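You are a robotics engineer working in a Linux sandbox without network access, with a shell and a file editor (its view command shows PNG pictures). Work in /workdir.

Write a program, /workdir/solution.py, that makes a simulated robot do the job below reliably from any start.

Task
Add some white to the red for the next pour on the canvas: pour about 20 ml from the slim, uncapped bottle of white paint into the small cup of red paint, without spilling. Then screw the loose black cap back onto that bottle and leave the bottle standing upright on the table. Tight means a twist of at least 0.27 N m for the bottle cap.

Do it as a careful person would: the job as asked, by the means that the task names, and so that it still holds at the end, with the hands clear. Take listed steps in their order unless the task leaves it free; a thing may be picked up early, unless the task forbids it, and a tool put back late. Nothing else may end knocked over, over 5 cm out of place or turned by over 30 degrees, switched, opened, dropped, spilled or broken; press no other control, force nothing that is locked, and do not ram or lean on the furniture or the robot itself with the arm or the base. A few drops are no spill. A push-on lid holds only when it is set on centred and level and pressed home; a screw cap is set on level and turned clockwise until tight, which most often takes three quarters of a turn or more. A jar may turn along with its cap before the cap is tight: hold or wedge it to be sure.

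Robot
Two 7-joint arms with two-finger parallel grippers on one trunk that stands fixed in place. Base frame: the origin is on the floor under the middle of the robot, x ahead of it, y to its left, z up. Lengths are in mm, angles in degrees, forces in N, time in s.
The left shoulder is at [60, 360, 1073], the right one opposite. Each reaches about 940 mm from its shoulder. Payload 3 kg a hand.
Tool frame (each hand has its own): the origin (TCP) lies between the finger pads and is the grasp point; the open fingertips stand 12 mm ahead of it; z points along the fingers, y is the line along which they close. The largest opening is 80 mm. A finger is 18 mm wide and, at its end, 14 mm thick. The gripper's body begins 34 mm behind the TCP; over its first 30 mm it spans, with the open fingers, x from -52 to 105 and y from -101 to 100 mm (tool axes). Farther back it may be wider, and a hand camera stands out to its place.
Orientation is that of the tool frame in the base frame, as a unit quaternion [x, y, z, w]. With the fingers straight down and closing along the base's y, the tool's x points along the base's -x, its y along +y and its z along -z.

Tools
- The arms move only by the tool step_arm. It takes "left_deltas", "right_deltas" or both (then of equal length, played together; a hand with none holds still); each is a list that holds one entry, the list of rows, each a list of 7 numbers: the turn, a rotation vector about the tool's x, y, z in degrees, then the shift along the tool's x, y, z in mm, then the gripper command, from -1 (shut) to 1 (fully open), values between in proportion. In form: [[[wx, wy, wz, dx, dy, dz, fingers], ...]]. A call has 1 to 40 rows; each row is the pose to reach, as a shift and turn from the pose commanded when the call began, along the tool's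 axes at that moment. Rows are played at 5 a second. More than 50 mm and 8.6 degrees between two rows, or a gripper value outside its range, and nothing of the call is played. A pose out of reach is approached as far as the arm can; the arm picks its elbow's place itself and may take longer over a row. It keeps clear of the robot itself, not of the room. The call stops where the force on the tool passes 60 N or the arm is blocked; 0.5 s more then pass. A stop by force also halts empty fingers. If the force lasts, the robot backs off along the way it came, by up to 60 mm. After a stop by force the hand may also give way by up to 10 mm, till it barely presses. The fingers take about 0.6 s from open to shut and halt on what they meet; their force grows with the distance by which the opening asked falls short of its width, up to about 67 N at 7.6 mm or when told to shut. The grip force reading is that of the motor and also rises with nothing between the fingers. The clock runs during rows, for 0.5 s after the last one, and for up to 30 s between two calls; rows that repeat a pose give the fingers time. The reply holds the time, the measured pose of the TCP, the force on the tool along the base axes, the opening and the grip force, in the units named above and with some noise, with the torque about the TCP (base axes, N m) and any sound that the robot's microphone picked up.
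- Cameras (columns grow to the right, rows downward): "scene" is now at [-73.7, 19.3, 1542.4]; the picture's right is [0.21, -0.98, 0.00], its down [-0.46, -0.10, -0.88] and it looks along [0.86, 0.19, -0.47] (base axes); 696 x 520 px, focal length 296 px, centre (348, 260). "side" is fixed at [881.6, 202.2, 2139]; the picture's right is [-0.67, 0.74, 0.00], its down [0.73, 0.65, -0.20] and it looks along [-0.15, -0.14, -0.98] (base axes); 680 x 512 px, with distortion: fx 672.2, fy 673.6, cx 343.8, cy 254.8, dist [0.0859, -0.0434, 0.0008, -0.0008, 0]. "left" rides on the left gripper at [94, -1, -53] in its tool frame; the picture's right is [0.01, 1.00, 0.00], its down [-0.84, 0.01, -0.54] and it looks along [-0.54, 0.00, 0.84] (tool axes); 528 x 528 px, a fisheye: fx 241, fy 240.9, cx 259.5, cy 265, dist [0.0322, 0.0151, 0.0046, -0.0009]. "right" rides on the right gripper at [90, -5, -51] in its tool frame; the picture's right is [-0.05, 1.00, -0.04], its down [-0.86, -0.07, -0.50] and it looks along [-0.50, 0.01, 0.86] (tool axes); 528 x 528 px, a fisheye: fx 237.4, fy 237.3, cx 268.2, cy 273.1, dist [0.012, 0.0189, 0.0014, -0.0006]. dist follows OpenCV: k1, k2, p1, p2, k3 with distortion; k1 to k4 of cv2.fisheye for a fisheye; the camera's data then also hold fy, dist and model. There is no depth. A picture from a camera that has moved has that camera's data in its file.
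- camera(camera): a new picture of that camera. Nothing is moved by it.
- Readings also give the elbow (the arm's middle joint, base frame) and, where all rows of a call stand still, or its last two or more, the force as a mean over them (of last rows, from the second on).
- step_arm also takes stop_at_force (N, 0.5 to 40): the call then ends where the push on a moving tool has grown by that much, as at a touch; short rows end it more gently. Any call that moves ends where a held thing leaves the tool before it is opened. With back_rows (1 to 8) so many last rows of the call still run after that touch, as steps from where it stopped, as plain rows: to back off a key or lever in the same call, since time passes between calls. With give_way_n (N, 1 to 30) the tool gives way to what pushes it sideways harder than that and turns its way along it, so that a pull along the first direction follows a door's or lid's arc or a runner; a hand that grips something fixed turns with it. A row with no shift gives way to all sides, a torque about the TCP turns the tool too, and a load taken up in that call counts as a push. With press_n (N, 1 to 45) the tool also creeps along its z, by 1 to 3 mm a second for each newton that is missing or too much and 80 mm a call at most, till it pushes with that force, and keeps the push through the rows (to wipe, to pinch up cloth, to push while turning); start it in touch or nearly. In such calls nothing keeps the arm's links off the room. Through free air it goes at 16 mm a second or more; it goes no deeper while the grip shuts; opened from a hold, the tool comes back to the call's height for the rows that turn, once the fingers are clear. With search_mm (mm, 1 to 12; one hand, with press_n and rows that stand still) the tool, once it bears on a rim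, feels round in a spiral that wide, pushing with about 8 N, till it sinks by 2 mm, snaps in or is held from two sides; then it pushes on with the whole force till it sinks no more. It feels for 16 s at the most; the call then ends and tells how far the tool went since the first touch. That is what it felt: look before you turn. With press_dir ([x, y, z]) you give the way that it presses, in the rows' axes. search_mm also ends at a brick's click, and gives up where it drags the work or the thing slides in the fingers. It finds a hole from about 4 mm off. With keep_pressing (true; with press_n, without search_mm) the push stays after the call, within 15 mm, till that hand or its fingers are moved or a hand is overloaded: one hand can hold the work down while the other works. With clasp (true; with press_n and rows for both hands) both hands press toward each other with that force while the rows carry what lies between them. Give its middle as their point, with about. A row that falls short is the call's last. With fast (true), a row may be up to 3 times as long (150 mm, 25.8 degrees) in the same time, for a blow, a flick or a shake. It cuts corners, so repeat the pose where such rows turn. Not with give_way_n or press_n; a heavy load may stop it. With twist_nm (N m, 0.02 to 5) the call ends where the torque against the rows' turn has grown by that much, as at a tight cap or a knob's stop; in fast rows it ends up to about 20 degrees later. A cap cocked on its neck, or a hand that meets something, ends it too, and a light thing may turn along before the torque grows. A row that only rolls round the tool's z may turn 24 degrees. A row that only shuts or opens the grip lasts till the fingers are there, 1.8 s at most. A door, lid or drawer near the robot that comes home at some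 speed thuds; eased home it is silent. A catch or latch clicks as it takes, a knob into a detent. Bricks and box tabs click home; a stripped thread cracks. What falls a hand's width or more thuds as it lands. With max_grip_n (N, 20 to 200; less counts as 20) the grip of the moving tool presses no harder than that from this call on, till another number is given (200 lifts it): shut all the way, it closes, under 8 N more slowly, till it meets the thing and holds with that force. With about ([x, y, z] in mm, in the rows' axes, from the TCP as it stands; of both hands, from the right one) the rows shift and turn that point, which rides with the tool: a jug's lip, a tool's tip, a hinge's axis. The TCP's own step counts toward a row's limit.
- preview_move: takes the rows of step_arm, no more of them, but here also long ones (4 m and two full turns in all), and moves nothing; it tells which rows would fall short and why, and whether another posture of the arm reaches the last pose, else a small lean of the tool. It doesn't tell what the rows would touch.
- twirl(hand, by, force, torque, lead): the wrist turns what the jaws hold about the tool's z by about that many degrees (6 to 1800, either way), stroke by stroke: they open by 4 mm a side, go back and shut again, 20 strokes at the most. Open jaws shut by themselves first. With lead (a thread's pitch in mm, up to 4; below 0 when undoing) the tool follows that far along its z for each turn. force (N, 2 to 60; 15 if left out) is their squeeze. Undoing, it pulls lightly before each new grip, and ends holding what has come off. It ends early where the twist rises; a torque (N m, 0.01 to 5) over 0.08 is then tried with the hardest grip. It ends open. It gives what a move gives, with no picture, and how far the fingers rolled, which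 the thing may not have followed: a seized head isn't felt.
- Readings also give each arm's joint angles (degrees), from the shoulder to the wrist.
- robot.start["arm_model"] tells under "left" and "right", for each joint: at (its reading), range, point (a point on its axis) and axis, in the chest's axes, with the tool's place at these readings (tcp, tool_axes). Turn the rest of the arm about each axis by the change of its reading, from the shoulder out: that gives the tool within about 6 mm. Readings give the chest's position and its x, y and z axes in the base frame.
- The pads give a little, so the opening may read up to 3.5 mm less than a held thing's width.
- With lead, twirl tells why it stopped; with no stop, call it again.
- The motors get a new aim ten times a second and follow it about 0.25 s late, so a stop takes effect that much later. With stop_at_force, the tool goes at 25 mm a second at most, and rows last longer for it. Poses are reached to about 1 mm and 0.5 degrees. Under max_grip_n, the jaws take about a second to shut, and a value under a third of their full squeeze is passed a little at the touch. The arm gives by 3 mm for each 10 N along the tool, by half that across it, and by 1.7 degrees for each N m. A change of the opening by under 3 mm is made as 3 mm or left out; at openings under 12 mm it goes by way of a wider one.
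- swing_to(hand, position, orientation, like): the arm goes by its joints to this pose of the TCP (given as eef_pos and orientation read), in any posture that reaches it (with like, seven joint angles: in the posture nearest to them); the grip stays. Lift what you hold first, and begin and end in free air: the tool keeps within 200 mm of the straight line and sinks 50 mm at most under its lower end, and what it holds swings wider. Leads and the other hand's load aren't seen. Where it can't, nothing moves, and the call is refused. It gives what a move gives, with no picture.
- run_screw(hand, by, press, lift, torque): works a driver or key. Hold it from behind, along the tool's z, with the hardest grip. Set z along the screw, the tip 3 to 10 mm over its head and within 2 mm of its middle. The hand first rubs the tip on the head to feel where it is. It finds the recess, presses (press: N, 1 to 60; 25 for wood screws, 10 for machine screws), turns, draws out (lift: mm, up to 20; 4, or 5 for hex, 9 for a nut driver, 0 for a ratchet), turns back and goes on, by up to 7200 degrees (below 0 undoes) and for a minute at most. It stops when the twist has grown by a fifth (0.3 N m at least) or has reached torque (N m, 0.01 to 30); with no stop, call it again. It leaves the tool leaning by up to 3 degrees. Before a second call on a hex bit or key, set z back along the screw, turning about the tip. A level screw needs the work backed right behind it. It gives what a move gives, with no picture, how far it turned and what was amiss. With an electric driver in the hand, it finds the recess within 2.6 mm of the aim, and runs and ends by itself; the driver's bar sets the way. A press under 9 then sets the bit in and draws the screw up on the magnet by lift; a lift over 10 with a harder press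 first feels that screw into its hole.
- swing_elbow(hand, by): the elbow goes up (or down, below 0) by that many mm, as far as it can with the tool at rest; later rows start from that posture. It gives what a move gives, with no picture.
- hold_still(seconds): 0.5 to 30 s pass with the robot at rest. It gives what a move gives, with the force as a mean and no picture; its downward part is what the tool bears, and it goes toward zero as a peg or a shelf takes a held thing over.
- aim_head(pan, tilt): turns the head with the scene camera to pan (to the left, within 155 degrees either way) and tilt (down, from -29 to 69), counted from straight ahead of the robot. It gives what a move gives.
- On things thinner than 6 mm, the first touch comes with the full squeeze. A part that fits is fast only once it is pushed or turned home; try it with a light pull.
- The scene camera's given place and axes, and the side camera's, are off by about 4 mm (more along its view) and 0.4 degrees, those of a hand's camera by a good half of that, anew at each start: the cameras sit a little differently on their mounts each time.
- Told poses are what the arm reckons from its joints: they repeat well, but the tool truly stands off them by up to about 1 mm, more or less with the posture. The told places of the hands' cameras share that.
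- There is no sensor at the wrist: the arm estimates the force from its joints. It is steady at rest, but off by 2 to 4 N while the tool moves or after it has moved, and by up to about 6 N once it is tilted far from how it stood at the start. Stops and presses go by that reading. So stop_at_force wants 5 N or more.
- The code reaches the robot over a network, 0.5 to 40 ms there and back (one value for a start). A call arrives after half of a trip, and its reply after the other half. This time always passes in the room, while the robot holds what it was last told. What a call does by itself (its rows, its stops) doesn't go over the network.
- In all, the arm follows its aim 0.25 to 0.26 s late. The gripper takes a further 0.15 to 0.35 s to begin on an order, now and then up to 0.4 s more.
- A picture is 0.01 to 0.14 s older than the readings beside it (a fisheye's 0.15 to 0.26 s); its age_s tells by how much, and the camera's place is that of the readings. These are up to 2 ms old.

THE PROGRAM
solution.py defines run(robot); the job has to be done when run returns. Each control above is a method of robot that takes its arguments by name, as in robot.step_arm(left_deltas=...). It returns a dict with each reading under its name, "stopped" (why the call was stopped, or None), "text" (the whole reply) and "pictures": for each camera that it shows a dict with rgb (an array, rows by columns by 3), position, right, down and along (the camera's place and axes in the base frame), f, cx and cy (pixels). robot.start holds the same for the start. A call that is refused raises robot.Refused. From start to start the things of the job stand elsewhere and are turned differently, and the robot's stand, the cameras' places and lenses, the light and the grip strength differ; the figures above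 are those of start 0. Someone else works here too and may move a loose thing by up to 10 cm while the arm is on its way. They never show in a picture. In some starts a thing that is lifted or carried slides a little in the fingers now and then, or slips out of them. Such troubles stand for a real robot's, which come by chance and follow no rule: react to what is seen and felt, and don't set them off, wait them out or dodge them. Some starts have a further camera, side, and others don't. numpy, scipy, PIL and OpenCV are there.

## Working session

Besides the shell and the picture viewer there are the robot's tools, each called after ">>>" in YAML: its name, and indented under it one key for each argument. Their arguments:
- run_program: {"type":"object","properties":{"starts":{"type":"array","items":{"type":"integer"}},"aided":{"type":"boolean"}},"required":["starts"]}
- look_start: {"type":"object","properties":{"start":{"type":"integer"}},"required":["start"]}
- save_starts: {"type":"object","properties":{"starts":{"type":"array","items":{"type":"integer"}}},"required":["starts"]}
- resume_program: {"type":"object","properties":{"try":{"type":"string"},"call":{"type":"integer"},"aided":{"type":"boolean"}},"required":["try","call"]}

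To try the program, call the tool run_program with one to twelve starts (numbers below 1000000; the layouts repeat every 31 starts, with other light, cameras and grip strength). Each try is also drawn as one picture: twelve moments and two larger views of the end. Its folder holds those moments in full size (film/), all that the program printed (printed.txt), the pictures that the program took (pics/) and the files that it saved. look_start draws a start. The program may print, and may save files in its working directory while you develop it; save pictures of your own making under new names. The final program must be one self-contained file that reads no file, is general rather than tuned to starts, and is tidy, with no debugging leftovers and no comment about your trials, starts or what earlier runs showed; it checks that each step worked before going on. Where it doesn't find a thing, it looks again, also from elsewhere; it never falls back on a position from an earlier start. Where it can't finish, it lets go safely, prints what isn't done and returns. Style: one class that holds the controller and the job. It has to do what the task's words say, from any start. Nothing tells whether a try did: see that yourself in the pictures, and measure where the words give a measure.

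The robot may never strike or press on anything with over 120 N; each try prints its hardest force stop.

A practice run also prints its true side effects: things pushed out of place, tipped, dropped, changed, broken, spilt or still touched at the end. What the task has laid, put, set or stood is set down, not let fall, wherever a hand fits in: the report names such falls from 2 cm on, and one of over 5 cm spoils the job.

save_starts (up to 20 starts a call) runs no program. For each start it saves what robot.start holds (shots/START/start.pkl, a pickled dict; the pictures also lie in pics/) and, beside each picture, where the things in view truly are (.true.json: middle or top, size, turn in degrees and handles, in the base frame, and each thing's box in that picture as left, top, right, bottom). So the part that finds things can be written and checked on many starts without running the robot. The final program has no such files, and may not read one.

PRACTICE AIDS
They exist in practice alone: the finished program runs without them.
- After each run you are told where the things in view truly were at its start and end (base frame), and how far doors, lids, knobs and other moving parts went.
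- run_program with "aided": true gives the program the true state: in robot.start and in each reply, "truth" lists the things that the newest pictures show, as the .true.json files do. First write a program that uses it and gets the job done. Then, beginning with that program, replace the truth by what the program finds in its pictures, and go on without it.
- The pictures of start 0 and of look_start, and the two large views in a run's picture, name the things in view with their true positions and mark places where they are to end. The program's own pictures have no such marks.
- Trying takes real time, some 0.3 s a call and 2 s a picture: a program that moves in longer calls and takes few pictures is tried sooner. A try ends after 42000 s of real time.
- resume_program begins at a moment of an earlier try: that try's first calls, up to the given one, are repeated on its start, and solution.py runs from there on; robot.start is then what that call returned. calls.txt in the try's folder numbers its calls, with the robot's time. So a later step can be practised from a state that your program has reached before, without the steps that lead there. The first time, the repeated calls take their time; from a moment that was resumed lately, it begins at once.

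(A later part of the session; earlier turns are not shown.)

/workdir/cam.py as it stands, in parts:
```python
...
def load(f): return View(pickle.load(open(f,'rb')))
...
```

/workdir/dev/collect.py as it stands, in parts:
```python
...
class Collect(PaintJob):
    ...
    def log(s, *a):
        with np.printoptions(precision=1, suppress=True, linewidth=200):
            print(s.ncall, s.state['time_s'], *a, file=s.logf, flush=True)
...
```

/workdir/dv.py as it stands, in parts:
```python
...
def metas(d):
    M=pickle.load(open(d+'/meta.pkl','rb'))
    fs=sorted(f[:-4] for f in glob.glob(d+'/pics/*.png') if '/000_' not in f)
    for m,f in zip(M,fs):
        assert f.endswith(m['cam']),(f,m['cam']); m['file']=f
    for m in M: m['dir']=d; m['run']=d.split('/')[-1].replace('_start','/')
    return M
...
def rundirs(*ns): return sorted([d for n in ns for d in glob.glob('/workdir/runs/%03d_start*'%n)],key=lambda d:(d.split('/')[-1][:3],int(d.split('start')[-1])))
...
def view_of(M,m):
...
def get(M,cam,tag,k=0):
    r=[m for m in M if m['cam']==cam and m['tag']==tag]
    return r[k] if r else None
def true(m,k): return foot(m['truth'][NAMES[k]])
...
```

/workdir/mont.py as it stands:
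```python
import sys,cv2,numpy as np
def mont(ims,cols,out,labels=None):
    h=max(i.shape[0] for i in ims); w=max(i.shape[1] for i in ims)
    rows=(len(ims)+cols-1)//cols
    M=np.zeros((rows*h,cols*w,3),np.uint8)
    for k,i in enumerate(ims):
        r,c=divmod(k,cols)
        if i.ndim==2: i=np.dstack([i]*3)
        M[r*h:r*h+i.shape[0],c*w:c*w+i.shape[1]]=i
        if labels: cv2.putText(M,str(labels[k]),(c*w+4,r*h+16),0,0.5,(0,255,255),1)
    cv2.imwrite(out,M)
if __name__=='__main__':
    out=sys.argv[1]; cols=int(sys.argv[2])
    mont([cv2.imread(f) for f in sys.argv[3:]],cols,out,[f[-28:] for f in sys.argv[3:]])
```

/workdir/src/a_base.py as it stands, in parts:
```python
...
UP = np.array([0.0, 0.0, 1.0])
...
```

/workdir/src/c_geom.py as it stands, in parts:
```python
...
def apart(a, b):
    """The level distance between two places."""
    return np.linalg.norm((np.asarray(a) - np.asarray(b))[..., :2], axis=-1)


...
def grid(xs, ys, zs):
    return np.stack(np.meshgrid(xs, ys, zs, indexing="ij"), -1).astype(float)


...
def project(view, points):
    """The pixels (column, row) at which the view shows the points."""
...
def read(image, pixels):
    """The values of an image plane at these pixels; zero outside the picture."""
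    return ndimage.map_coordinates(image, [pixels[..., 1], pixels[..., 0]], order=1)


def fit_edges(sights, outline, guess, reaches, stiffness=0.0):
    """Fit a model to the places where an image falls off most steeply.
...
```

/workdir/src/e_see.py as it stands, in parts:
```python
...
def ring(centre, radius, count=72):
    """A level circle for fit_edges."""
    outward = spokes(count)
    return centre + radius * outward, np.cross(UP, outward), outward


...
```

View /workdir/v/a.png

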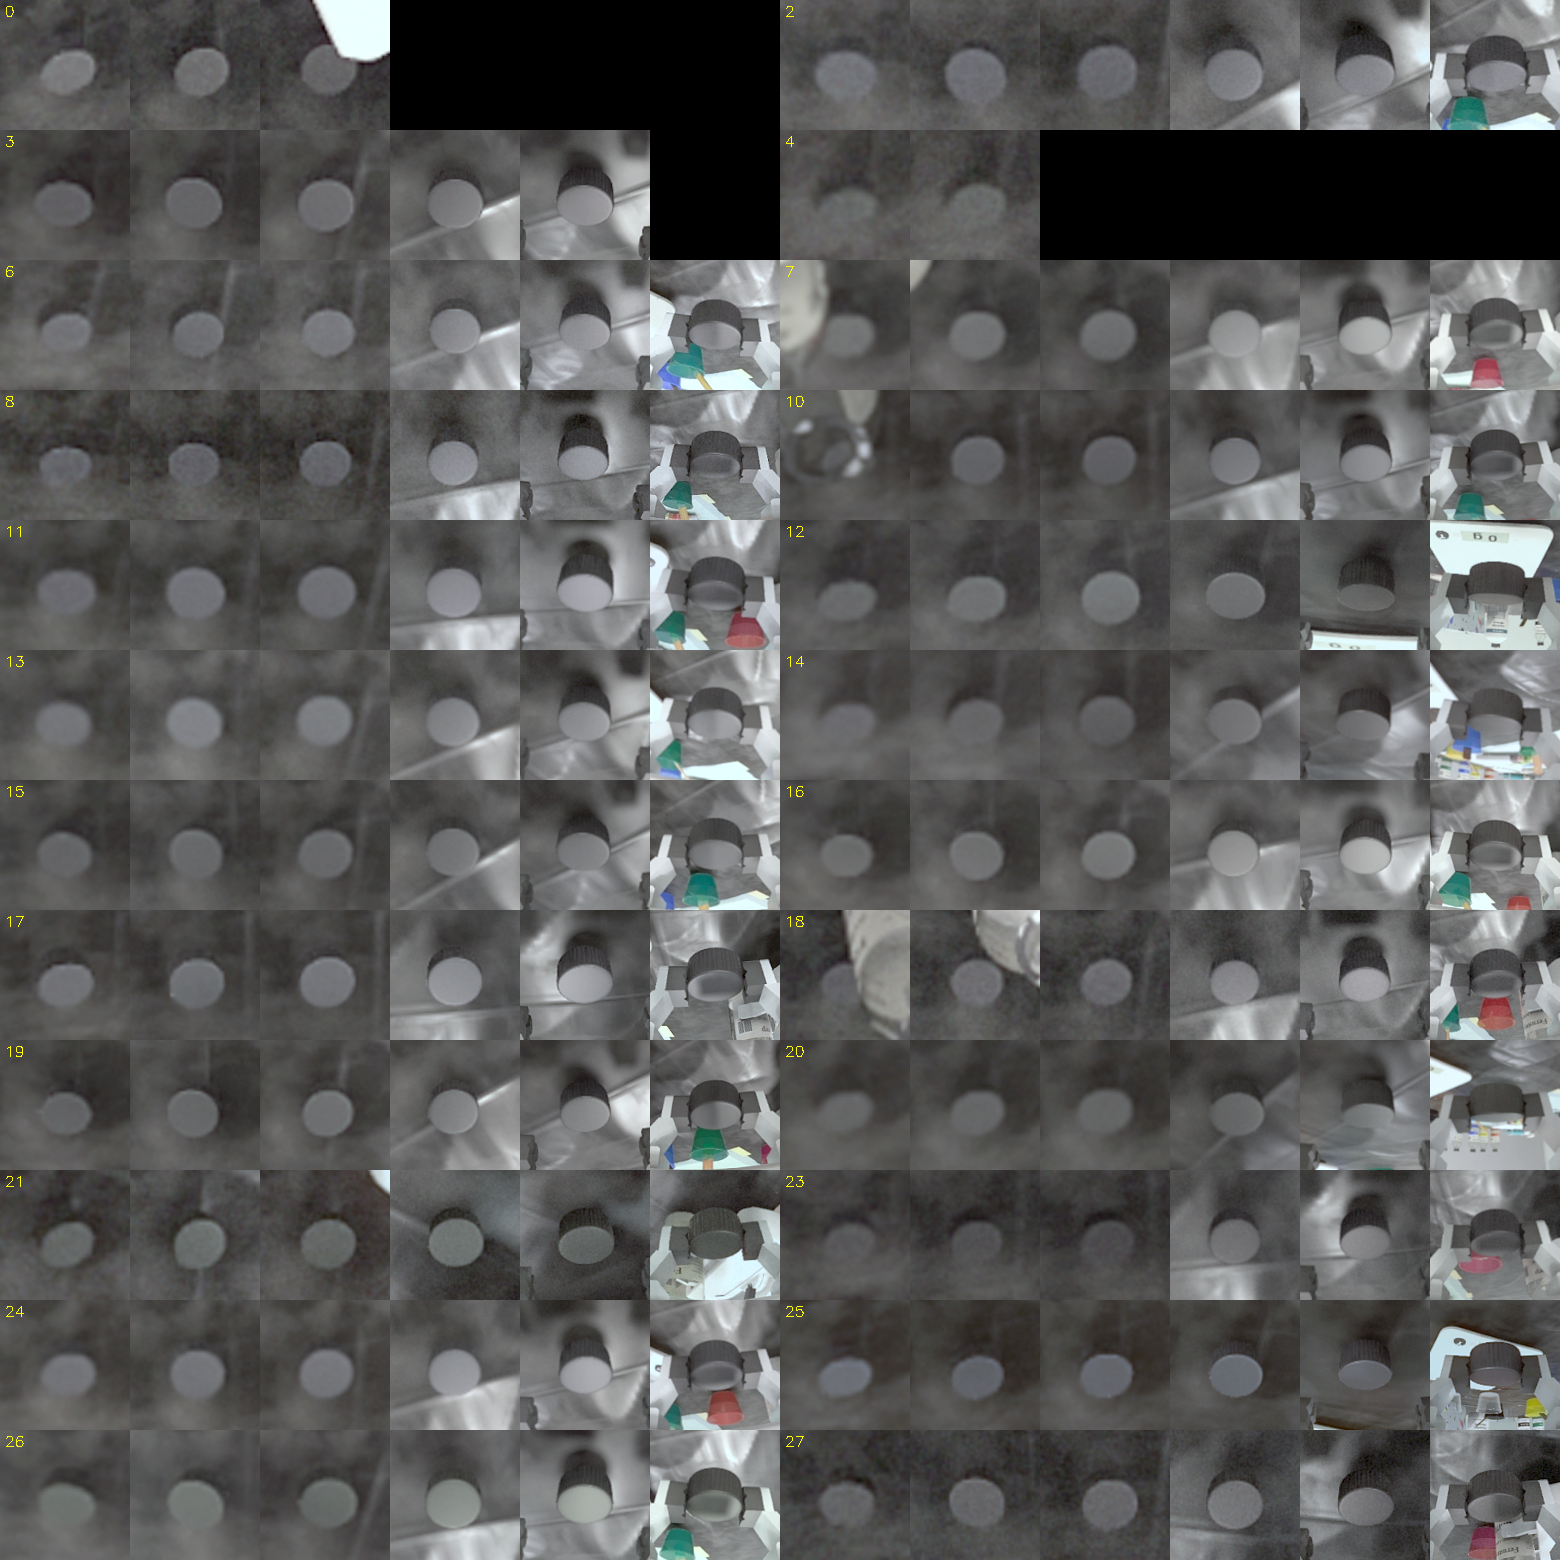

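```bash
cd /workdir && cat >> src/e_see.py <<'EOF'


def find_disc(views, middle, span, radius):
    """The middle of the dark, level disc that shows best within span of a place, and how well it shows (0 to 1)."""
    steps = np.arange(-span - 25, span + 25.0)
    places = middle + grid(steps, steps, [0])[:, :, 0]
    around = np.arange(-20, 21) + 1j * np.arange(-20, 21)[:, None]
    rim = np.exp(-0.5 * ((np.abs(around) - radius) / 1.2) ** 2)
    inward = -around / np.maximum(np.abs(around), 1)
    score = 0
    for view in views:
        pixels = project(view, places)
        image = np.log(cv2.GaussianBlur(read(view.grey, pixels), (0, 0), 1.3) + 10)
        seen = read(view.valid, pixels) > 0.5
        dark = seen & (image < np.median(image) + 1.0)
        down, across = np.gradient(image)
        slope = across + 1j * down
        strength, direction = np.abs(slope) / np.hypot(np.abs(slope), 0.025), slope / (np.abs(slope) + 1e-9)
        match = 0
        for power, share in ((1, 0.4), (2, 0.6)):
            field, kernel = strength * direction ** power, share * rim / rim.sum() * inward ** power
            match = match + cv2.filter2D(field.real, -1, kernel.real) + cv2.filter2D(field.imag, -1, kernel.imag)
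        score = score + np.maximum(match, 0) * (cv2.blur(dark.astype(float), (33, 33)) > 0.85) / len(views)
    best = np.unravel_index(score.argmax(), score.shape)
    return places[best], score[best]
EOF
cat > t.py <<'EOF'
from dv import *
import time,inspect
src=open('src/e_see.py').read(); f=src[src.index('def find_disc'):].replace('return places[best], score[best]','return places,score').replace('find_disc','fd2'); exec(f)
E=[]
for d in rundirs(11,12):
    M=metas(d); c=true(get(M,'left','set'),'cap')+16*UP; out=[]
    for tags in (('survey','survey2','survey3'),('survey2',),('far',),('mid',),('near',)):
        ms=[get(M,'right',t) for t in tags]
        if ms[0] is None: continue
        vs=[view_of(M,m) for m in ms]; t=time.time()
        P,S=fd2(vs,np.array([800,-150,c[2]]) if tags[0] not in('mid','near') else c,250 if tags[0] not in('mid','near') else 110,15.3); near=apart(P,c)<8
        out.append('%.2f/%.2f'%(S[near].max(),S[~near].max()))
        if tags[0] in('mid','near'):
            p=P[near][S[near].argmax()]
            f,sh,co=fit_edges([(v,v.grey) for v in vs],lambda v,q:ring(np.r_[q[:2],c[2]],q[2]),[*p[:2],15.3],(3,2)); out+=[(p-c)[:2],f-[*c[:2],0],'%.2f'%sh]
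    print(M[0]['run'],*out)
EOF
python3 t.py
```

```text
011/0 0.83/0.33 0.92/0.47 0.63/0.56
011/2 0.76/0.47 0.83/0.70 0.89/0.51 0.75/0.49 [2. 1.] [ 1.92  0.6  14.74] 0.85 0.41/0.68 [-2.  1.] [-1.21  0.79 15.46] 0.43
011/3 0.61/0.34 0.84/0.63 0.87/0.58 0.56/0.52 [0. 2.] [ 0.79  1.33 14.68] 0.86 0.43/0.58 [0. 1.] [ 0.48  0.7  14.32] 0.89
011/4 0.59/0.36 0.65/0.50
011/6 0.65/0.31 0.87/0.66 0.85/0.67 0.58/0.51 [-1.  0.] [-0.13  0.14 14.59] 0.92 0.39/0.61 [ 0. -2.] [-0.81 -1.3  14.08] 0.81
011/7 0.79/0.34 0.91/0.62 0.95/0.62 0.57/0.52 [1. 1.] [ 1.11  1.58 14.63] 0.86 0.55/0.69 [1. 2.] [ 1.    1.53 14.44] 0.68
011/8 0.73/0.32 0.77/0.54 0.90/0.48 0.80/0.60 [1. 1.] [ 1.51  0.93 14.64] 1.00 0.64/0.73 [-2. -1.] [ 0.49 -0.84 14.49] 0.72
011/10 0.67/0.32 0.90/0.51 0.91/0.51 0.73/0.53 [0. 0.] [ 0.54 -0.05 14.66] 0.90 0.54/0.72 [-4. -1.] [-2.27 -0.1  14.81] 0.24
011/11 0.78/0.37 0.90/0.64 0.94/0.51 0.72/0.63 [0. 1.] [ 0.76  0.51 14.61] 0.94 0.55/0.69 [-4. -2.] [-1.95 -0.93 15.19] 0.44
011/12 0.83/0.44 0.88/0.48 0.93/0.57 0.91/0.44 [1. 1.] [ 1.6   0.74 15.22] 0.99 0.69/0.42 [1. 1.] [ 0.49  0.58 15.3 ] 0.96
011/13 0.78/0.39 0.90/0.63 0.94/0.57 0.70/0.64 [1. 0.] [ 1.38 -0.07 14.71] 0.99 0.49/0.57 [-1. -2.] [-0.59 -1.37 14.17] 0.96
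011/14 0.56/0.43 0.65/0.57 0.81/0.51 0.70/0.57 [-1.  0.] [-0.45 -0.61 14.78] 0.92 0.47/0.53 [0. 0.] [ 0.45 -0.69 14.88] 0.72
012/15 0.75/0.36 0.83/0.61 0.91/0.54 0.63/0.47 [1. 1.] [ 1.52 -0.51 14.85] 0.81 0.46/0.61 [ 0. -2.] [-0.15 -2.   14.37] 0.78
012/16 0.84/0.39 0.91/0.69 0.94/0.56 0.61/0.52 [2. 1.] [ 1.42  1.22 14.6 ] 0.92 0.54/0.67 [0. 2.] [ 0.53  1.66 14.27] 0.82
012/17 0.83/0.31 0.93/0.45 0.96/0.51 0.85/0.57 [0. 0.] [ 0.47  0.12 14.6 ] 1.00 0.62/0.62 [ 1. -1.] [ 0.39 -0.25 14.26] 0.78
012/18 0.44/0.36 0.86/0.59 0.94/0.62 0.65/0.57 [1. 1.] [ 0.84  0.73 14.49] 0.96 0.64/0.71 [2. 0.] [ 0.75  0.61 14.13] 0.96
012/19 0.74/0.34 0.87/0.49 0.93/0.53 0.68/0.47 [1. 0.] [ 1.47 -0.22 14.76] 0.96 0.49/0.57 [-1.  0.] [ 0.69  0.27 14.33] 0.92
012/20 0.75/0.36 0.84/0.59 0.84/0.50 0.83/0.51 [0. 2.] [ 0.21  1.44 15.08] 0.89 0.41/0.63 [-2.  1.] [-1.18  0.14 14.71] 0.72
012/21 0.90/0.31 0.92/0.48 0.91/0.56 0.91/0.58 [-1.  1.] [-0.53  0.56 15.02] 1.00 0.92/0.51 [-1.  1.] [-0.67  0.72 15.1 ] 0.97
012/23 0.63/0.38 0.67/0.81 0.69/0.47 0.47/0.61 [0. 1.] [ 0.54  0.04 14.4 ] 1.00 0.48/0.63 [ 5. -1.] [ 4.18 -0.86 16.34] 0.29
012/24 0.79/0.34 0.90/0.66 0.95/0.57 0.59/0.46 [1. 1.] [ 0.95  0.72 14.57] 0.79 0.58/0.68 [1. 0.] [ 0.49  0.99 14.23] 0.89
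012/25 0.86/0.32 0.92/0.62 0.92/0.53 0.93/0.48 [2. 1.] [ 2.26  0.92 15.16] 0.99 0.86/0.48 [0. 0.] [-0.15 -0.32 15.05] 0.99
012/26 0.61/0.36 0.73/0.51 0.88/0.57 0.63/0.60 [1. 2.] [ 1.49  0.96 14.59] 0.96 0.48/0.75 [-3. -1.] [-1.55  0.29 15.73] 0.39
012/27 0.83/0.33 0.91/0.64 0.93/0.45 0.86/0.54 [0. 2.] [-0.06  2.18 14.82] 1.00 0.68/0.65 [0. 2.] [-0.61  2.15 14.6 ] 0.97
```

```bash
cd /workdir && cat > t.py <<'EOF'
from dv import *
D=[]
for d in rundirs(11,12):
    M=metas(d); c=true(get(M,'left','set'),'cap')+16*UP
    for tag in ('survey','survey2','far','mid','near'):
        m=get(M,'right',tag)
        if m is None: continue
        v=view_of(M,m); mid,span=(np.array([800,-150,c[2]]),200) if tag not in('mid','near') else (c,110)
        steps=np.arange(-span-25,span+25.); P=mid+grid(steps,steps,[0])[:,:,0]; px=project(v,P)
        D.append((m['run'],tag,read(v.grey,px),read(v.valid,px)>.5,apart(P,c)<7,apart(P,c)>14))
pickle.dump(D,open('v/caps.pkl','wb'))
EOF
python3 t.py; cat > t2.py <<'EOF'
from dv import *
D=pickle.load(open('v/caps.pkl','rb'))
around = np.arange(-20, 21) + 1j * np.arange(-20, 21)[:, None]; R=np.abs(around)
inward = -around / np.maximum(R, 1)
def score(g,seen,s1,hp,g0,shares,pen,w=1.0,radius=14.8):
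    rim = np.exp(-0.5 * ((R - radius) / w) ** 2); rim/=rim.sum(); core=(R<11.5)/(R<11.5).sum()
    L=np.log(cv2.GaussianBlur(g,(0,0),s1)+10); dark=seen&(L<np.median(L)+1.0)
    image=L-hp*cv2.GaussianBlur(L,(0,0),2.5)
    down, across = np.gradient(image); slope = across + 1j * down; a=np.abs(slope)
    st,di=a/np.hypot(a,g0),slope/(a+1e-9); match=-pen*cv2.filter2D(st,-1,core)
    for power,share in shares:
        f,k=st*di**power,share*rim*inward**power
        match=match+cv2.filter2D(f.real.astype(np.float32),-1,k.real)+cv2.filter2D(f.imag.astype(np.float32),-1,k.imag)
    return match*(cv2.blur(dark.astype(np.float32),(33,33))>.85)
for par in [(1.3,0,.025,((1,.4),(2,.6)),0),(1.0,1,.02,((1,.4),(2,.6)),0),(1.0,1,.02,((1,.2),(2,.8)),0.5),(1.0,1,.012,((1,.2),(2,.5),(4,.3)),0.5),(1.3,1,.012,((1,.2),(2,.5),(4,.3)),0.5),(1.0,.7,.02,((1,.2),(2,.5),(4,.3)),0.5),(1.0,1,.02,((1,.2),(2,.5),(4,.3)),0.8),(0.8,1,.03,((1,.2),(2,.5),(4,.3)),0.5)]:
    print(par)
    for tag in ('survey','survey2','far','mid','near'):
        r=np.array([[S[x[4]].max(),S[x[5]].max()] for x in D if x[1]==tag for S in [score(x[2],x[3],*par)]])
        print('   ',tag,'true',np.sort(r[:,0])[[0,1,2,len(r)//2]],'false',np.sort(r[:,1])[[len(r)//2,-2,-1]],'ratio',np.sort(r[:,0]/r[:,1])[:3])
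EOF
python3 t2.py
```

```text
(1.3, 0, 0.025, ((1, 0.4), (2, 0.6)), 0)
    survey true [0.35 0.58 0.59 0.82] false [0.5  0.57 0.59] ratio [0.71 1.11 1.15]
    survey2 true [0.65 0.69 0.69 0.91] false [0.57 0.67 0.68] ratio [1.17 1.28 1.34]
    far true [0.67 0.69 0.85 0.93] false [0.52 0.64 0.65] ratio [1.34 1.44 1.46]
    mid true [0.57 0.63 0.65 0.78] false [0.57 0.66 0.69] ratio [0.91 1.1  1.16]
    near true [0.47 0.47 0.5  0.62] false [0.66 0.75 0.77] ratio [0.69 0.71 0.74]
(1.0, 1, 0.02, ((1, 0.4), (2, 0.6)), 0)
    survey true [0.27 0.35 0.35 0.54] false [0.28 0.39 0.4 ] ratio [0.88 0.88 1.25]
    survey2 true [0.4  0.53 0.56 0.67] false [0.35 0.5  0.51] ratio [1.37 1.39 1.41]
    far true [0.49 0.59 0.6  0.71] false [0.41 0.54 0.55] ratio [1.24 1.31 1.36]
    mid true [0.59 0.59 0.61 0.7 ] false [0.3  0.37 0.39] ratio [1.71 1.83 1.87]
    near true [0.43 0.45 0.47 0.58] false [0.31 0.37 0.39] ratio [1.23 1.43 1.52]
(1.0, 1, 0.02, ((1, 0.2), (2, 0.8)), 0.5)
    survey true [-0.03 -0.03  0.12  0.35] false [0.15 0.19 0.27] ratio [-0.24 -0.19  0.88]
    survey2 true [0.14 0.29 0.34 0.46] false [0.16 0.24 0.28] ratio [1.37 1.78 1.87]
    far true [0.24 0.27 0.41 0.51] false [0.26 0.32 0.32] ratio [0.96 1.33 1.56]
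    mid true [0.43 0.44 0.45 0.52] false [0.13 0.19 0.28] ratio [1.83 2.37 2.59]
    near true [0.27 0.28 0.31 0.41] false [0.13 0.18 0.2 ] ratio [1.93 2.07 2.08]
(1.0, 1, 0.012, ((1, 0.2), (2, 0.5), (4, 0.3)), 0.5)
    survey true [-0.14 -0.12  0.01  0.3 ] false [0.08 0.13 0.18] ratio [ -inf  -inf -2.67]
    survey2 true [0.06 0.2  0.25 0.41] false [0.09 0.19 0.19] ratio [-inf -inf 2.31]
    far true [0.15 0.17 0.29 0.44] false [0.13 0.19 0.22] ratio [1.48 1.89 2.01]
    mid true [0.35 0.36 0.37 0.44] false [0.05 0.1  0.16] ratio [-inf -inf -inf]
    near true [0.18 0.2  0.22 0.32] false [0.05 0.1  0.12] ratio [-inf -inf -inf]
(1.3, 1, 0.012, ((1, 0.2), (2, 0.5), (4, 0.3)), 0.5)
    survey true [-0.13 -0.1   0.06  0.34] false [0.08 0.14 0.18] ratio [ -inf -1.6  -1.39]
    survey2 true [0.1  0.25 0.29 0.43] false [0.11 0.18 0.19] ratio [2.28 2.5  2.66]
    far true [0.19 0.23 0.35 0.47] false [0.14 0.2  0.21] ratio [1.75 1.84 1.92]
    mid true [0.38 0.38 0.38 0.47] false [0.08 0.12 0.16] ratio [-inf 3.   3.63]
    near true [0.2  0.2  0.24 0.32] false [0.08 0.11 0.13] ratio [-inf -inf -inf]
(1.0, 0.7, 0.02, ((1, 0.2), (2, 0.5), (4, 0.3)), 0.5)
    survey true [-0.03 -0.01  0.22  0.5 ] false [0.16 0.23 0.24] ratio [ -inf -0.15 -0.08]
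    survey2 true [0.23 0.36 0.39 0.58] false [0.15 0.32 0.32] ratio [1.79 1.87 1.88]
    far true [0.3  0.32 0.48 0.6 ] false [0.16 0.25 0.26] ratio [2.36 2.43 2.44]
    mid true [0.44 0.44 0.46 0.54] false [0.11 0.19 0.2 ] ratio [2.77 3.32 3.37]
    near true [0.26 0.31 0.32 0.42] false [0.09 0.14 0.17] ratio [2.49 2.8  3.17]
(1.0, 1, 0.02, ((1, 0.2), (2, 0.5), (4, 0.3)), 0.8)
    survey true [-0.33 -0.25 -0.07  0.19] false [0.04 0.08 0.12] ratio [-inf -inf -inf]
    survey2 true [-0.03  0.11  0.14  0.3 ] false [0.05 0.11 0.13] ratio [-inf -inf -inf]
    far true [0.01 0.07 0.19 0.34] false [0.08 0.14 0.15] ratio [-inf -inf  1.6]
    mid true [0.27 0.28 0.29 0.36] false [0.01 0.09 0.12] ratio [-inf -inf -inf]
    near true [0.11 0.14 0.15 0.24] false [0.01 0.09 0.1 ] ratio [-inf -inf -inf]
(0.8, 1, 0.03, ((1, 0.2), (2, 0.5), (4, 0.3)), 0.5)
    survey true [-0.09 -0.05  0.05  0.29] false [0.1  0.14 0.21] ratio [-0.84 -0.54  0.7 ]
    survey2 true [0.11 0.23 0.29 0.4 ] false [0.11 0.16 0.22] ratio [1.93 2.02 2.2 ]
    far true [0.19 0.2  0.33 0.43] false [0.18 0.25 0.27] ratio [1.19 1.46 1.7 ]
    mid true [0.37 0.39 0.41 0.47] false [0.08 0.14 0.19] ratio [-inf 2.39 3.13]
    near true [0.24 0.24 0.28 0.36] false [0.07 0.11 0.12] ratio [-inf -inf 2.83]/workdir/t2.py:19: RuntimeWarning: divide by zero encountered in divide
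  print('   ',tag,'true',np.sort(r[:,0])[[0,1,2,len(r)//2]],'false',np.sort(r[:,1])[[len(r)//2,-2,-1]],'ratio',np.sort(r[:,0]/r[:,1])[:3])
```

```bash
cd /workdir && ls && wc -l src/*.py dev/*.py dv.py && cat src/a_base.py src/b_const.py src/c_geom.py
```

```text
cam.py
dev
dv.py
e1.py
e2.py
e3.py
e4.py
e5.py
e6.py
events.py
k2.py
kin.py
lib.py
mont.py
pics
pk.py
runs
shots
solution.py
src
start0
stick.py
summ.py
t.py
t2.py
v
   15 src/a_base.py
   24 src/b_const.py
  132 src/c_geom.py
   74 src/d_arm.py
  138 src/e_see.py
  238 src/m_job.py
  104 dev/collect.py
   12 dev/x1.py
   30 dev/x2.py
    7 dev/x3.py
    9 dev/x4.py
   68 dv.py
  851 total
"""Pour about 20 ml of white paint into the cup of red paint, then screw the cap onto the bottle.

Lengths are in mm, angles in degrees and volumes in ml. Places are in the base frame unless they
are said to be in a tool frame.
"""
from types import SimpleNamespace

import cv2
import numpy as np
from scipy import ndimage
from scipy.optimize import least_squares
from scipy.spatial.transform import Rotation

UP = np.array([0.0, 0.0, 1.0])
HANDS = ("left", "right")

# The robot
PAD_CORNER = (7.15, 9.35, -3.45)  # the seam between pad and finger: tool x, depth behind the pad's face, tool z
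FINGER_AHEAD = 12.0
STRAIGHT_ELBOW = 28.0
HAND_BALLS = np.array(
    [(x, side * y, z, radius) for side in (-1, 1) for x, y, z, radius in
     [(0, 47, 2, 12), (0, 55, -14, 13), (0, 64, -27, 14), (0, 83, -54, 24), (0, 75, -78, 30), (0, 42, -64, 32),
      (45, 45, -120, 26)]]
    + [(0, 0, -64, 32), (-35, 0, -58, 21), (95, 0, -62, 25), (60, 0, -85, 20), (0, 0, -120, 48),
       (0, 0, -165, 50), (0, 0, -215, 55)], float)

# The things, at their usual size
TABLE_HEIGHT, TABLE_THICKNESS = 800.0, 35.0
BOTTLE_RADIUS, BOTTLE_HEIGHT, LABEL_TOP = 26.7, 153.0, 92.0
COLLAR_RADIUS, COLLAR_HEIGHT, NECK_RADIUS = 16.0, 136.0, 13.0
CUP_RADIUS, CUP_FOOT_RADIUS, CUP_HEIGHT = 35.0, 25.5, 52.5
CAP_RADIUS, CAP_HEIGHT = 15.5, 16.0

# The job
GRIP_HEIGHT = 63.0
STAND_OFF = 90.0
LOOK_TILT = 60.0
TIGHT = 0.45


# ---------------------------------------------------------------- geometry

def turn(axis, degrees):
    """The matrix of a turn about an axis."""
    axis = np.asarray(axis, float)
    return Rotation.from_rotvec(axis / np.linalg.norm(axis) * np.radians(degrees)).as_matrix()


def heading(degrees):
    """The level unit vector (or vectors) at this azimuth."""
    a = np.radians(degrees)
    return np.stack([np.cos(a), np.sin(a), np.zeros_like(a)], -1)


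def azimuth(vector):
    return np.degrees(np.arctan2(vector[..., 1], vector[..., 0]))


def unit(vector):
    return vector / np.maximum(np.linalg.norm(vector, axis=-1, keepdims=True), 1e-9)


def apart(a, b):
    """The level distance between two places."""
    return np.linalg.norm((np.asarray(a) - np.asarray(b))[..., :2], axis=-1)


def spokes(count):
    return heading(np.arange(count) * 360.0 / count)


def grid(xs, ys, zs):
    return np.stack(np.meshgrid(xs, ys, zs, indexing="ij"), -1).astype(float)


# ---------------------------------------------------------------- pictures

def make_view(picture):
    """A picture with its camera's data, and the image planes that the searches work on."""
    u, _, vt = np.linalg.svd(np.array([picture["right"], picture["down"], picture["along"]], float))
    rgb = np.asarray(picture["rgb"], np.float32)
    fisheye = picture.get("model") == "fisheye"
    return SimpleNamespace(
        rgb=rgb, grey=rgb.mean(2), place=np.array(picture["position"], float), axes=u @ vt,
        focal=np.array([picture["f"], picture.get("fy", picture["f"])]),
        centre=np.array([picture["cx"], picture["cy"]]) - 0.5,
        lens=np.array(picture["dist"], float) if fisheye else None,
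        valid=np.ones(rgb.shape[:2], np.float32))


def project(view, points):
    """The pixels (column, row) at which the view shows the points."""
    local = (points - view.place) @ view.axes.T
    if view.lens is None:
        flat = local[..., :2] / np.maximum(local[..., 2:], 1e-3)
    else:
        off_axis = np.maximum(np.hypot(local[..., 0], local[..., 1]), 1e-9)
        angle = np.arctan2(off_axis, local[..., 2])
        square, k = np.minimum(angle, 1.6) ** 2, view.lens
        bent = angle * (1 + square * (k[0] + square * (k[1] + square * (k[2] + square * k[3]))))
        flat = local[..., :2] * (bent / off_axis)[..., None]
    return flat * view.focal + view.centre


def read(image, pixels):
    """The values of an image plane at these pixels; zero outside the picture."""
    return ndimage.map_coordinates(image, [pixels[..., 1], pixels[..., 0]], order=1)


def fit_edges(sights, outline, guess, reaches, stiffness=0.0):
    """Fit a model to the places where an image falls off most steeply.

    sights is a list of (view, image). outline(view, parameters) gives points on the model's edges,
    the edges' directions there, and directions toward their dim side. Each round looks as many
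    pixels to either side as its entry of reaches says. Returns the parameters, the share of edge
    points that agree with them, and the median contrast at those.
    """
    guess = np.array(guess, float)
    best = guess
    for reach in reaches:
        steps = np.arange(-reach - 1.5, reach + 1.6, 0.25)
        found = []
        for view, image in sights:
            points, along, outward = outline(view, best)
            pixels = project(view, points)
            normal = unit(project(view, points + 0.1 * along) - pixels)[:, ::-1] * [1, -1]
            normal *= np.sign(((project(view, points + 0.1 * outward) - pixels) * normal).sum(1))[:, None]
            lines = pixels[:, None] + normal[:, None] * steps[:, None]
            fall = -4 * ndimage.gaussian_filter1d(read(image, lines), 3, axis=1, order=1)[:, 6:-6]
            shift = steps[6:-6][fall.argmax(1)]
            usable = (read(view.valid, lines).min(1) > 0.99) & (np.abs(shift) < reach) & (fall.max(1) > 0)
            found.append((view, pixels + normal * shift[:, None], normal, usable, fall.max(1)))
        usable = np.concatenate([f[3] for f in found])
        if usable.sum() < 8:
            return best, 0.0, 0.0

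        def misfit(parameters):
            errors = [((project(view, outline(view, parameters)[0]) - aim) * normal).sum(1)[use]
                      for view, aim, normal, use, _ in found]
            return np.concatenate(errors + [(parameters - guess) * stiffness])

        fit = least_squares(misfit, best, loss="cauchy", f_scale=max(0.4, reach / 6))
        best = fit.x
    agree = np.abs(fit.fun[:usable.sum()]) < 0.9
    contrast = np.concatenate([f[4] for f in found])[usable][agree]
    return best, agree.sum() / len(usable), float(np.median(contrast)) if agree.any() else 0.0


def camera_offset(view, gap):
    """How far a hand camera stands from its told place, judged by the seams behind the finger pads.

    The view is given in the tool frame. Returns None where the seams aren't seen.
    """
    x, depth, z = PAD_CORNER
    run = np.linspace(1.5, 14, 12)[:, None]
    points, along, inward = [], [], []
    for side in (-1, 1):
        for direction in ([0, 0, 1.0], [-1.0, 0, 0]):
            points.append([x, side * (gap / 2 + depth), z] + run * direction)
            along.append(0 * run + direction)
            inward.append(0 * run + [0, -side, 0])
    points, along, inward = (np.concatenate(part) for part in (points, along, inward))
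    image = np.log(cv2.GaussianBlur(view.grey, (0, 0), 0.8) + 20)
    span = np.arange(-12, 12.1, 1.0)
    offsets = grid(span, span, span).reshape(-1, 1, 3)
    step = (read(image, project(view, points - 1.2 * inward - offsets))
            - read(image, project(view, points + 1.2 * inward - offsets)))
    start = offsets[np.minimum(step, 0.5).sum(1).argmax(), 0]
    offset, share, _ = fit_edges([(view, view.grey)], lambda _, d: (points - d, along, inward), start, (3, 2))
    return offset if share > 0.7 else None
```

```bash
cd /workdir && cat src/d_arm.py src/e_see.py
```

```text
# ---------------------------------------------------------------- arms

def level_tool(yaw):
    """Tool axes with the fingers level, pointing at this azimuth, and the camera on top."""
    ahead = heading(float(yaw))
    return np.column_stack([UP, np.cross(ahead, UP), ahead])


def down_tool(yaw, lean=0.0):
    """Tool axes with the fingers down and the camera facing this azimuth; lean tips the fingers that way."""
    return turn(UP, yaw) @ turn([0, 1, 0], -lean) @ np.diag([-1.0, 1.0, -1.0])


def make_arm(start, hand):
    model, chest = start["arm_model"][hand], np.array(start["chest position"])
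    to_base = np.array(start["chest axes"])
    return SimpleNamespace(
        at=np.array(model["at"]), limits=np.array(model["range"]), mirror=1 if hand == "left" else -1,
        points=np.array(model["point"]) @ to_base + chest, axes=unit(np.array(model["axis"]) @ to_base),
        tcp=np.array(model["tcp"]) @ to_base + chest, tool=(np.array(model["tool_axes"]) @ to_base).T)


def arm_frames(arm, joints):
    """For each row of joint angles: the tool's place and axes, and the joints' points and axes."""
    count = len(joints)
    rotation, shift = np.tile(np.eye(3), (count, 1, 1)), np.zeros((count, 3))
    points, axes = [], []
    for point, axis, change in zip(arm.points, arm.axes, np.radians(joints - arm.at).T):
        points.append(rotation @ point + shift)
        axes.append(rotation @ axis)
        rotation = rotation @ Rotation.from_rotvec(change[:, None] * axis).as_matrix()
        shift = points[-1] - rotation @ point
    return rotation @ arm.tcp + shift, rotation @ arm.tool, np.stack(points, 1), np.stack(axes, 1)


def arm_reach(arm, joints, places, tools, rounds=14):
    """Bring each posture to its pose by small joint steps.

    Returns the postures and their slack: the degrees left to the nearest joint limit or to a
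    stretched elbow, below zero where the pose isn't reached.
    """
    low, high = arm.limits.T.copy()
    low[3] = STRAIGHT_ELBOW
    for _ in range(rounds):
        tcp, tool, points, axes = arm_frames(arm, joints)
        twist = Rotation.from_matrix(tools @ tool.transpose(0, 2, 1)).as_rotvec()
        error = np.concatenate([(places - tcp) / 300, twist], 1)
        rates = np.concatenate([np.cross(axes, tcp[:, None] - points) / 300, axes], 2)
        step = rates @ np.linalg.solve(rates.transpose(0, 2, 1) @ rates + 1e-3 * np.eye(6), error[..., None])
        step = np.degrees(step[..., 0])
        joints = np.clip(joints + step / np.maximum(1, np.abs(step).max(1, keepdims=True) / 20), low, high)
    slack = np.minimum(joints - low, high - joints).min(1)
    return joints, np.where(np.abs(error).max(1) < 0.005, slack, -99.0)


def arm_balls(arm, joints):
    """For each posture, balls (x, y, z, radius) that fill out the open hand, the wrist and the forearm."""
    tcp, tool, points, axes = arm_frames(arm, joints)
    wrist, elbow, across = points[:, 5], points[:, 3], -arm.mirror * axes[:, 5]
    links = [wrist, wrist + 80 * across, wrist + 80 * across + 0.25 * (elbow - wrist), (wrist + elbow) / 2, elbow]
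    centres = np.concatenate([tcp[:, None] + HAND_BALLS[:, :3] @ tool.transpose(0, 2, 1), np.stack(links, 1)], 1)
    radii = np.concatenate([HAND_BALLS[:, 3], [58, 52, 50, 70, 75]])
    return np.concatenate([centres, np.broadcast_to(radii[:, None], (*centres.shape[:2], 1))], 2)


def room_left(balls, posts):
    """For each set of balls, the least distance to any upright cylinder (x, y, top, radius)."""
    posts = np.array(posts, float).reshape(-1, 4)
    beside = apart(balls[:, :, None], posts) - posts[:, 3]
    above = balls[:, :, None, 2] - posts[:, 2]
    distance = np.hypot(np.maximum(beside, 0), np.maximum(above, 0)) + np.minimum(np.maximum(beside, above), 0)
    return (distance - balls[:, :, None, 3]).min((1, 2), initial=999.0)


def clear_sight(view, gap):
    """The part of a hand camera's picture that the hand itself leaves free. The view is in the tool frame."""
    rows, columns = view.grey.shape
    off_centre = np.hypot(np.arange(columns) - view.centre[0], np.arange(rows)[:, None] - view.centre[1])
    mask = (off_centre < np.percentile(off_centre[view.grey > 30], 99.9) - 3).astype(np.float32)
    edge = project(view, grid([20], np.linspace(-110, 110, 23), [-35]).reshape(-1, 3))
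    shapes = [np.vstack([edge, [columns + 50, 2 * rows], [-50, 2 * rows]])]
    for side in (-1, 1):
        corners = [(x, side * (gap / 2 + y), z) for x in (-10, 10) for y, z in [(-2, 13), (14, 13), (34, -36), (8, -36)]]
        shapes.append(cv2.convexHull(project(view, np.array(corners, float)).astype(np.float32)))
    for shape in shapes:
        cv2.fillPoly(mask, [np.round(shape).astype(np.int32)], 0)
    return mask


def colour_cast(view):
    """The colour that this camera gives the table's black top, scaled to a mean of one."""
    pixels = project(view, grid(np.arange(730, 870, 8), np.arange(-240, 420, 8), [TABLE_HEIGHT]))
    pixels = pixels[read(view.valid, pixels) > 0.99]
    return np.array([np.median(read(view.rgb[..., c], pixels) / (read(view.grey, pixels) + 0.01)) for c in range(3)])


def add_planes(view, cast):
    """Take the colour cast out, and work out how white and how red each pixel is."""
    view.rgb = view.rgb / cast.astype(np.float32)
    red, green, blue = cv2.split(cv2.GaussianBlur(view.rgb, (0, 0), 0.7))
    view.white = np.minimum(np.minimum(red, green), blue)
    view.red = red - 1.15 * green


# ---------------------------------------------------------------- finding things

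def silhouette(view, foot, radii, heights, counts):
    """The outline of an upright cone for fit_edges: counts gives the points on its foot, each side and its top."""
    foot = np.asarray(foot, float)[..., None, :]
    toward = view.place - foot
    flare = (radii[1] - radii[0]) / (heights[1] - heights[0])
    width = radii[0] + flare * (toward[..., 2] - heights[0])
    half = np.degrees(np.arccos(np.clip(width / np.maximum(apart(view.place, foot), 1), -1, 1)))
    low, side, top = ((np.arange(n) + 0.5) / max(n, 1) for n in counts)
    angle = np.concatenate([half * (2 * low - 1), half + 0 * side, -half + 0 * side, half + (360 - 2 * half) * top], -1)
    rise = np.concatenate([0 * low, side, side, 1 + 0 * top])[:, None]
    outward = heading(azimuth(toward) + angle)
    points = foot + np.interp(rise, [0, 1], radii) * outward + np.interp(rise, [0, 1], heights) * UP
    return points, np.where((rise > 0) & (rise < 1), UP + flare * outward, np.cross(UP, outward)), outward


def ring(centre, radius, count=72):
    """A level circle for fit_edges."""
    outward = spokes(count)
    return centre + radius * outward, np.cross(UP, outward), outward


def cup_outline(view, foot, scale=1.0):
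    return silhouette(view, foot, (CUP_FOOT_RADIUS * scale, CUP_RADIUS * scale), (0, CUP_HEIGHT * scale), (6, 4, 14))


def bottle_outline(view, foot, scale=1.0):
    return silhouette(view, foot, (BOTTLE_RADIUS * scale,) * 2, (2, 0.8 * LABEL_TOP * scale), (12, 8, 0))


def likely_feet(sights, full_step, outline, feet, count):
    """The feet, well apart from each other, at which an outline stands out best in the images."""
    feet = feet.reshape(-1, 3)
    total, weight = np.zeros(len(feet)), np.zeros(len(feet))
    for view, image in sights:
        points, _, outward = outline(view, feet)
        inside, outside = project(view, points - 5 * outward), project(view, points + 5 * outward)
        seen = read(view.valid, (inside + outside) / 2)
        total += (seen * np.clip((read(image, inside) - read(image, outside)) / full_step, 0, 1)).sum(1)
        weight += (0.3 + 0.7 * seen).sum(1)
    scores, found = total / weight, []
    for _ in range(count):
        found.append((feet[scores.argmax()], scores.max()))
        scores = np.where(apart(feet, found[-1][0]) < 30, 0, scores)
    return found


def find_standing(sights, full_step, outline, feet, tries=3):
    """The foot of the thing with this outline, and how sure that is (0 to 1)."""
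    fits = [(fit_edges(sights, outline, foot, (4, 2), stiffness=np.array([0, 0, 0.3 if len(sights) > 1 else 30])), score)
            for foot, score in likely_feet(sights, full_step, outline, feet, tries)]
    return max(((foot, share * score) for (foot, share, _), score in fits), key=lambda fit: fit[1])


def front_edge(views, table):
    """A point on the table's front edge and the level direction from there onto the table."""
    starts = grid(np.arange(520, 780, 2.0), [50], [table - TABLE_THICKNESS]).reshape(-1, 1, 1, 3)
    inward = heading(np.arange(-25, 25.1, 0.5))[:, None]
    lines = starts + np.cross(UP, inward) * np.arange(-300, 351, 25)[:, None]
    step = 0
    for view in views:
        image = np.log(cv2.GaussianBlur(view.rgb.max(2), (0, 0), 1.0) + 10)
        floor, face = (read(image, project(view, lines + side * 7 * inward)) for side in (-1, 1))
        step = step + np.percentile(floor - face, 30, axis=-1)
    start, direction = np.unravel_index(step.argmax(), step.shape)
    return starts[start, 0, 0], inward[direction, 0]


def unlike_table(views, places):
    """Which places look lighter than the black table, and which look coloured, in every view that shows them."""
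    light = coloured = covered = True
    for view in views:
        pixels = project(view, places)
        rgb = np.stack([read(cv2.blur(view.rgb[..., c], (3, 3)), pixels) for c in range(3)], -1)
        hidden = read(view.valid, pixels) < 0.5
        dark, bright = np.percentile(rgb.max(-1)[~hidden], [25, 95])
        light = rgb.max(-1) > 0.7 * dark + 0.3 * bright
        vivid = np.ptp(rgb, axis=-1) > 0.4 * rgb.max(-1) + 5
        covered, coloured = covered & (light | vivid | hidden), coloured & (vivid | hidden)
    return covered, coloured


def find_disc(views, middle, span, radius):
    """The middle of the dark, level disc that shows best within span of a place, and how well it shows (0 to 1)."""
    steps = np.arange(-span - 25, span + 25.0)
    places = middle + grid(steps, steps, [0])[:, :, 0]
    around = np.arange(-20, 21) + 1j * np.arange(-20, 21)[:, None]
    rim = np.exp(-0.5 * ((np.abs(around) - radius) / 1.2) ** 2)
    inward = -around / np.maximum(np.abs(around), 1)
    score = 0
    for view in views:
        pixels = project(view, places)
        image = np.log(cv2.GaussianBlur(read(view.grey, pixels), (0, 0), 1.3) + 10)
        seen = read(view.valid, pixels) > 0.5
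        dark = seen & (image < np.median(image) + 1.0)
        down, across = np.gradient(image)
        slope = across + 1j * down
        strength, direction = np.abs(slope) / np.hypot(np.abs(slope), 0.025), slope / (np.abs(slope) + 1e-9)
        match = 0
        for power, share in ((1, 0.4), (2, 0.6)):
            field, kernel = strength * direction ** power, share * rim / rim.sum() * inward ** power
            match = match + cv2.filter2D(field.real, -1, kernel.real) + cv2.filter2D(field.imag, -1, kernel.imag)
        score = score + np.maximum(match, 0) * (cv2.blur(dark.astype(float), (33, 33)) > 0.85) / len(views)
    best = np.unravel_index(score.argmax(), score.shape)
    return places[best], score[best]
```

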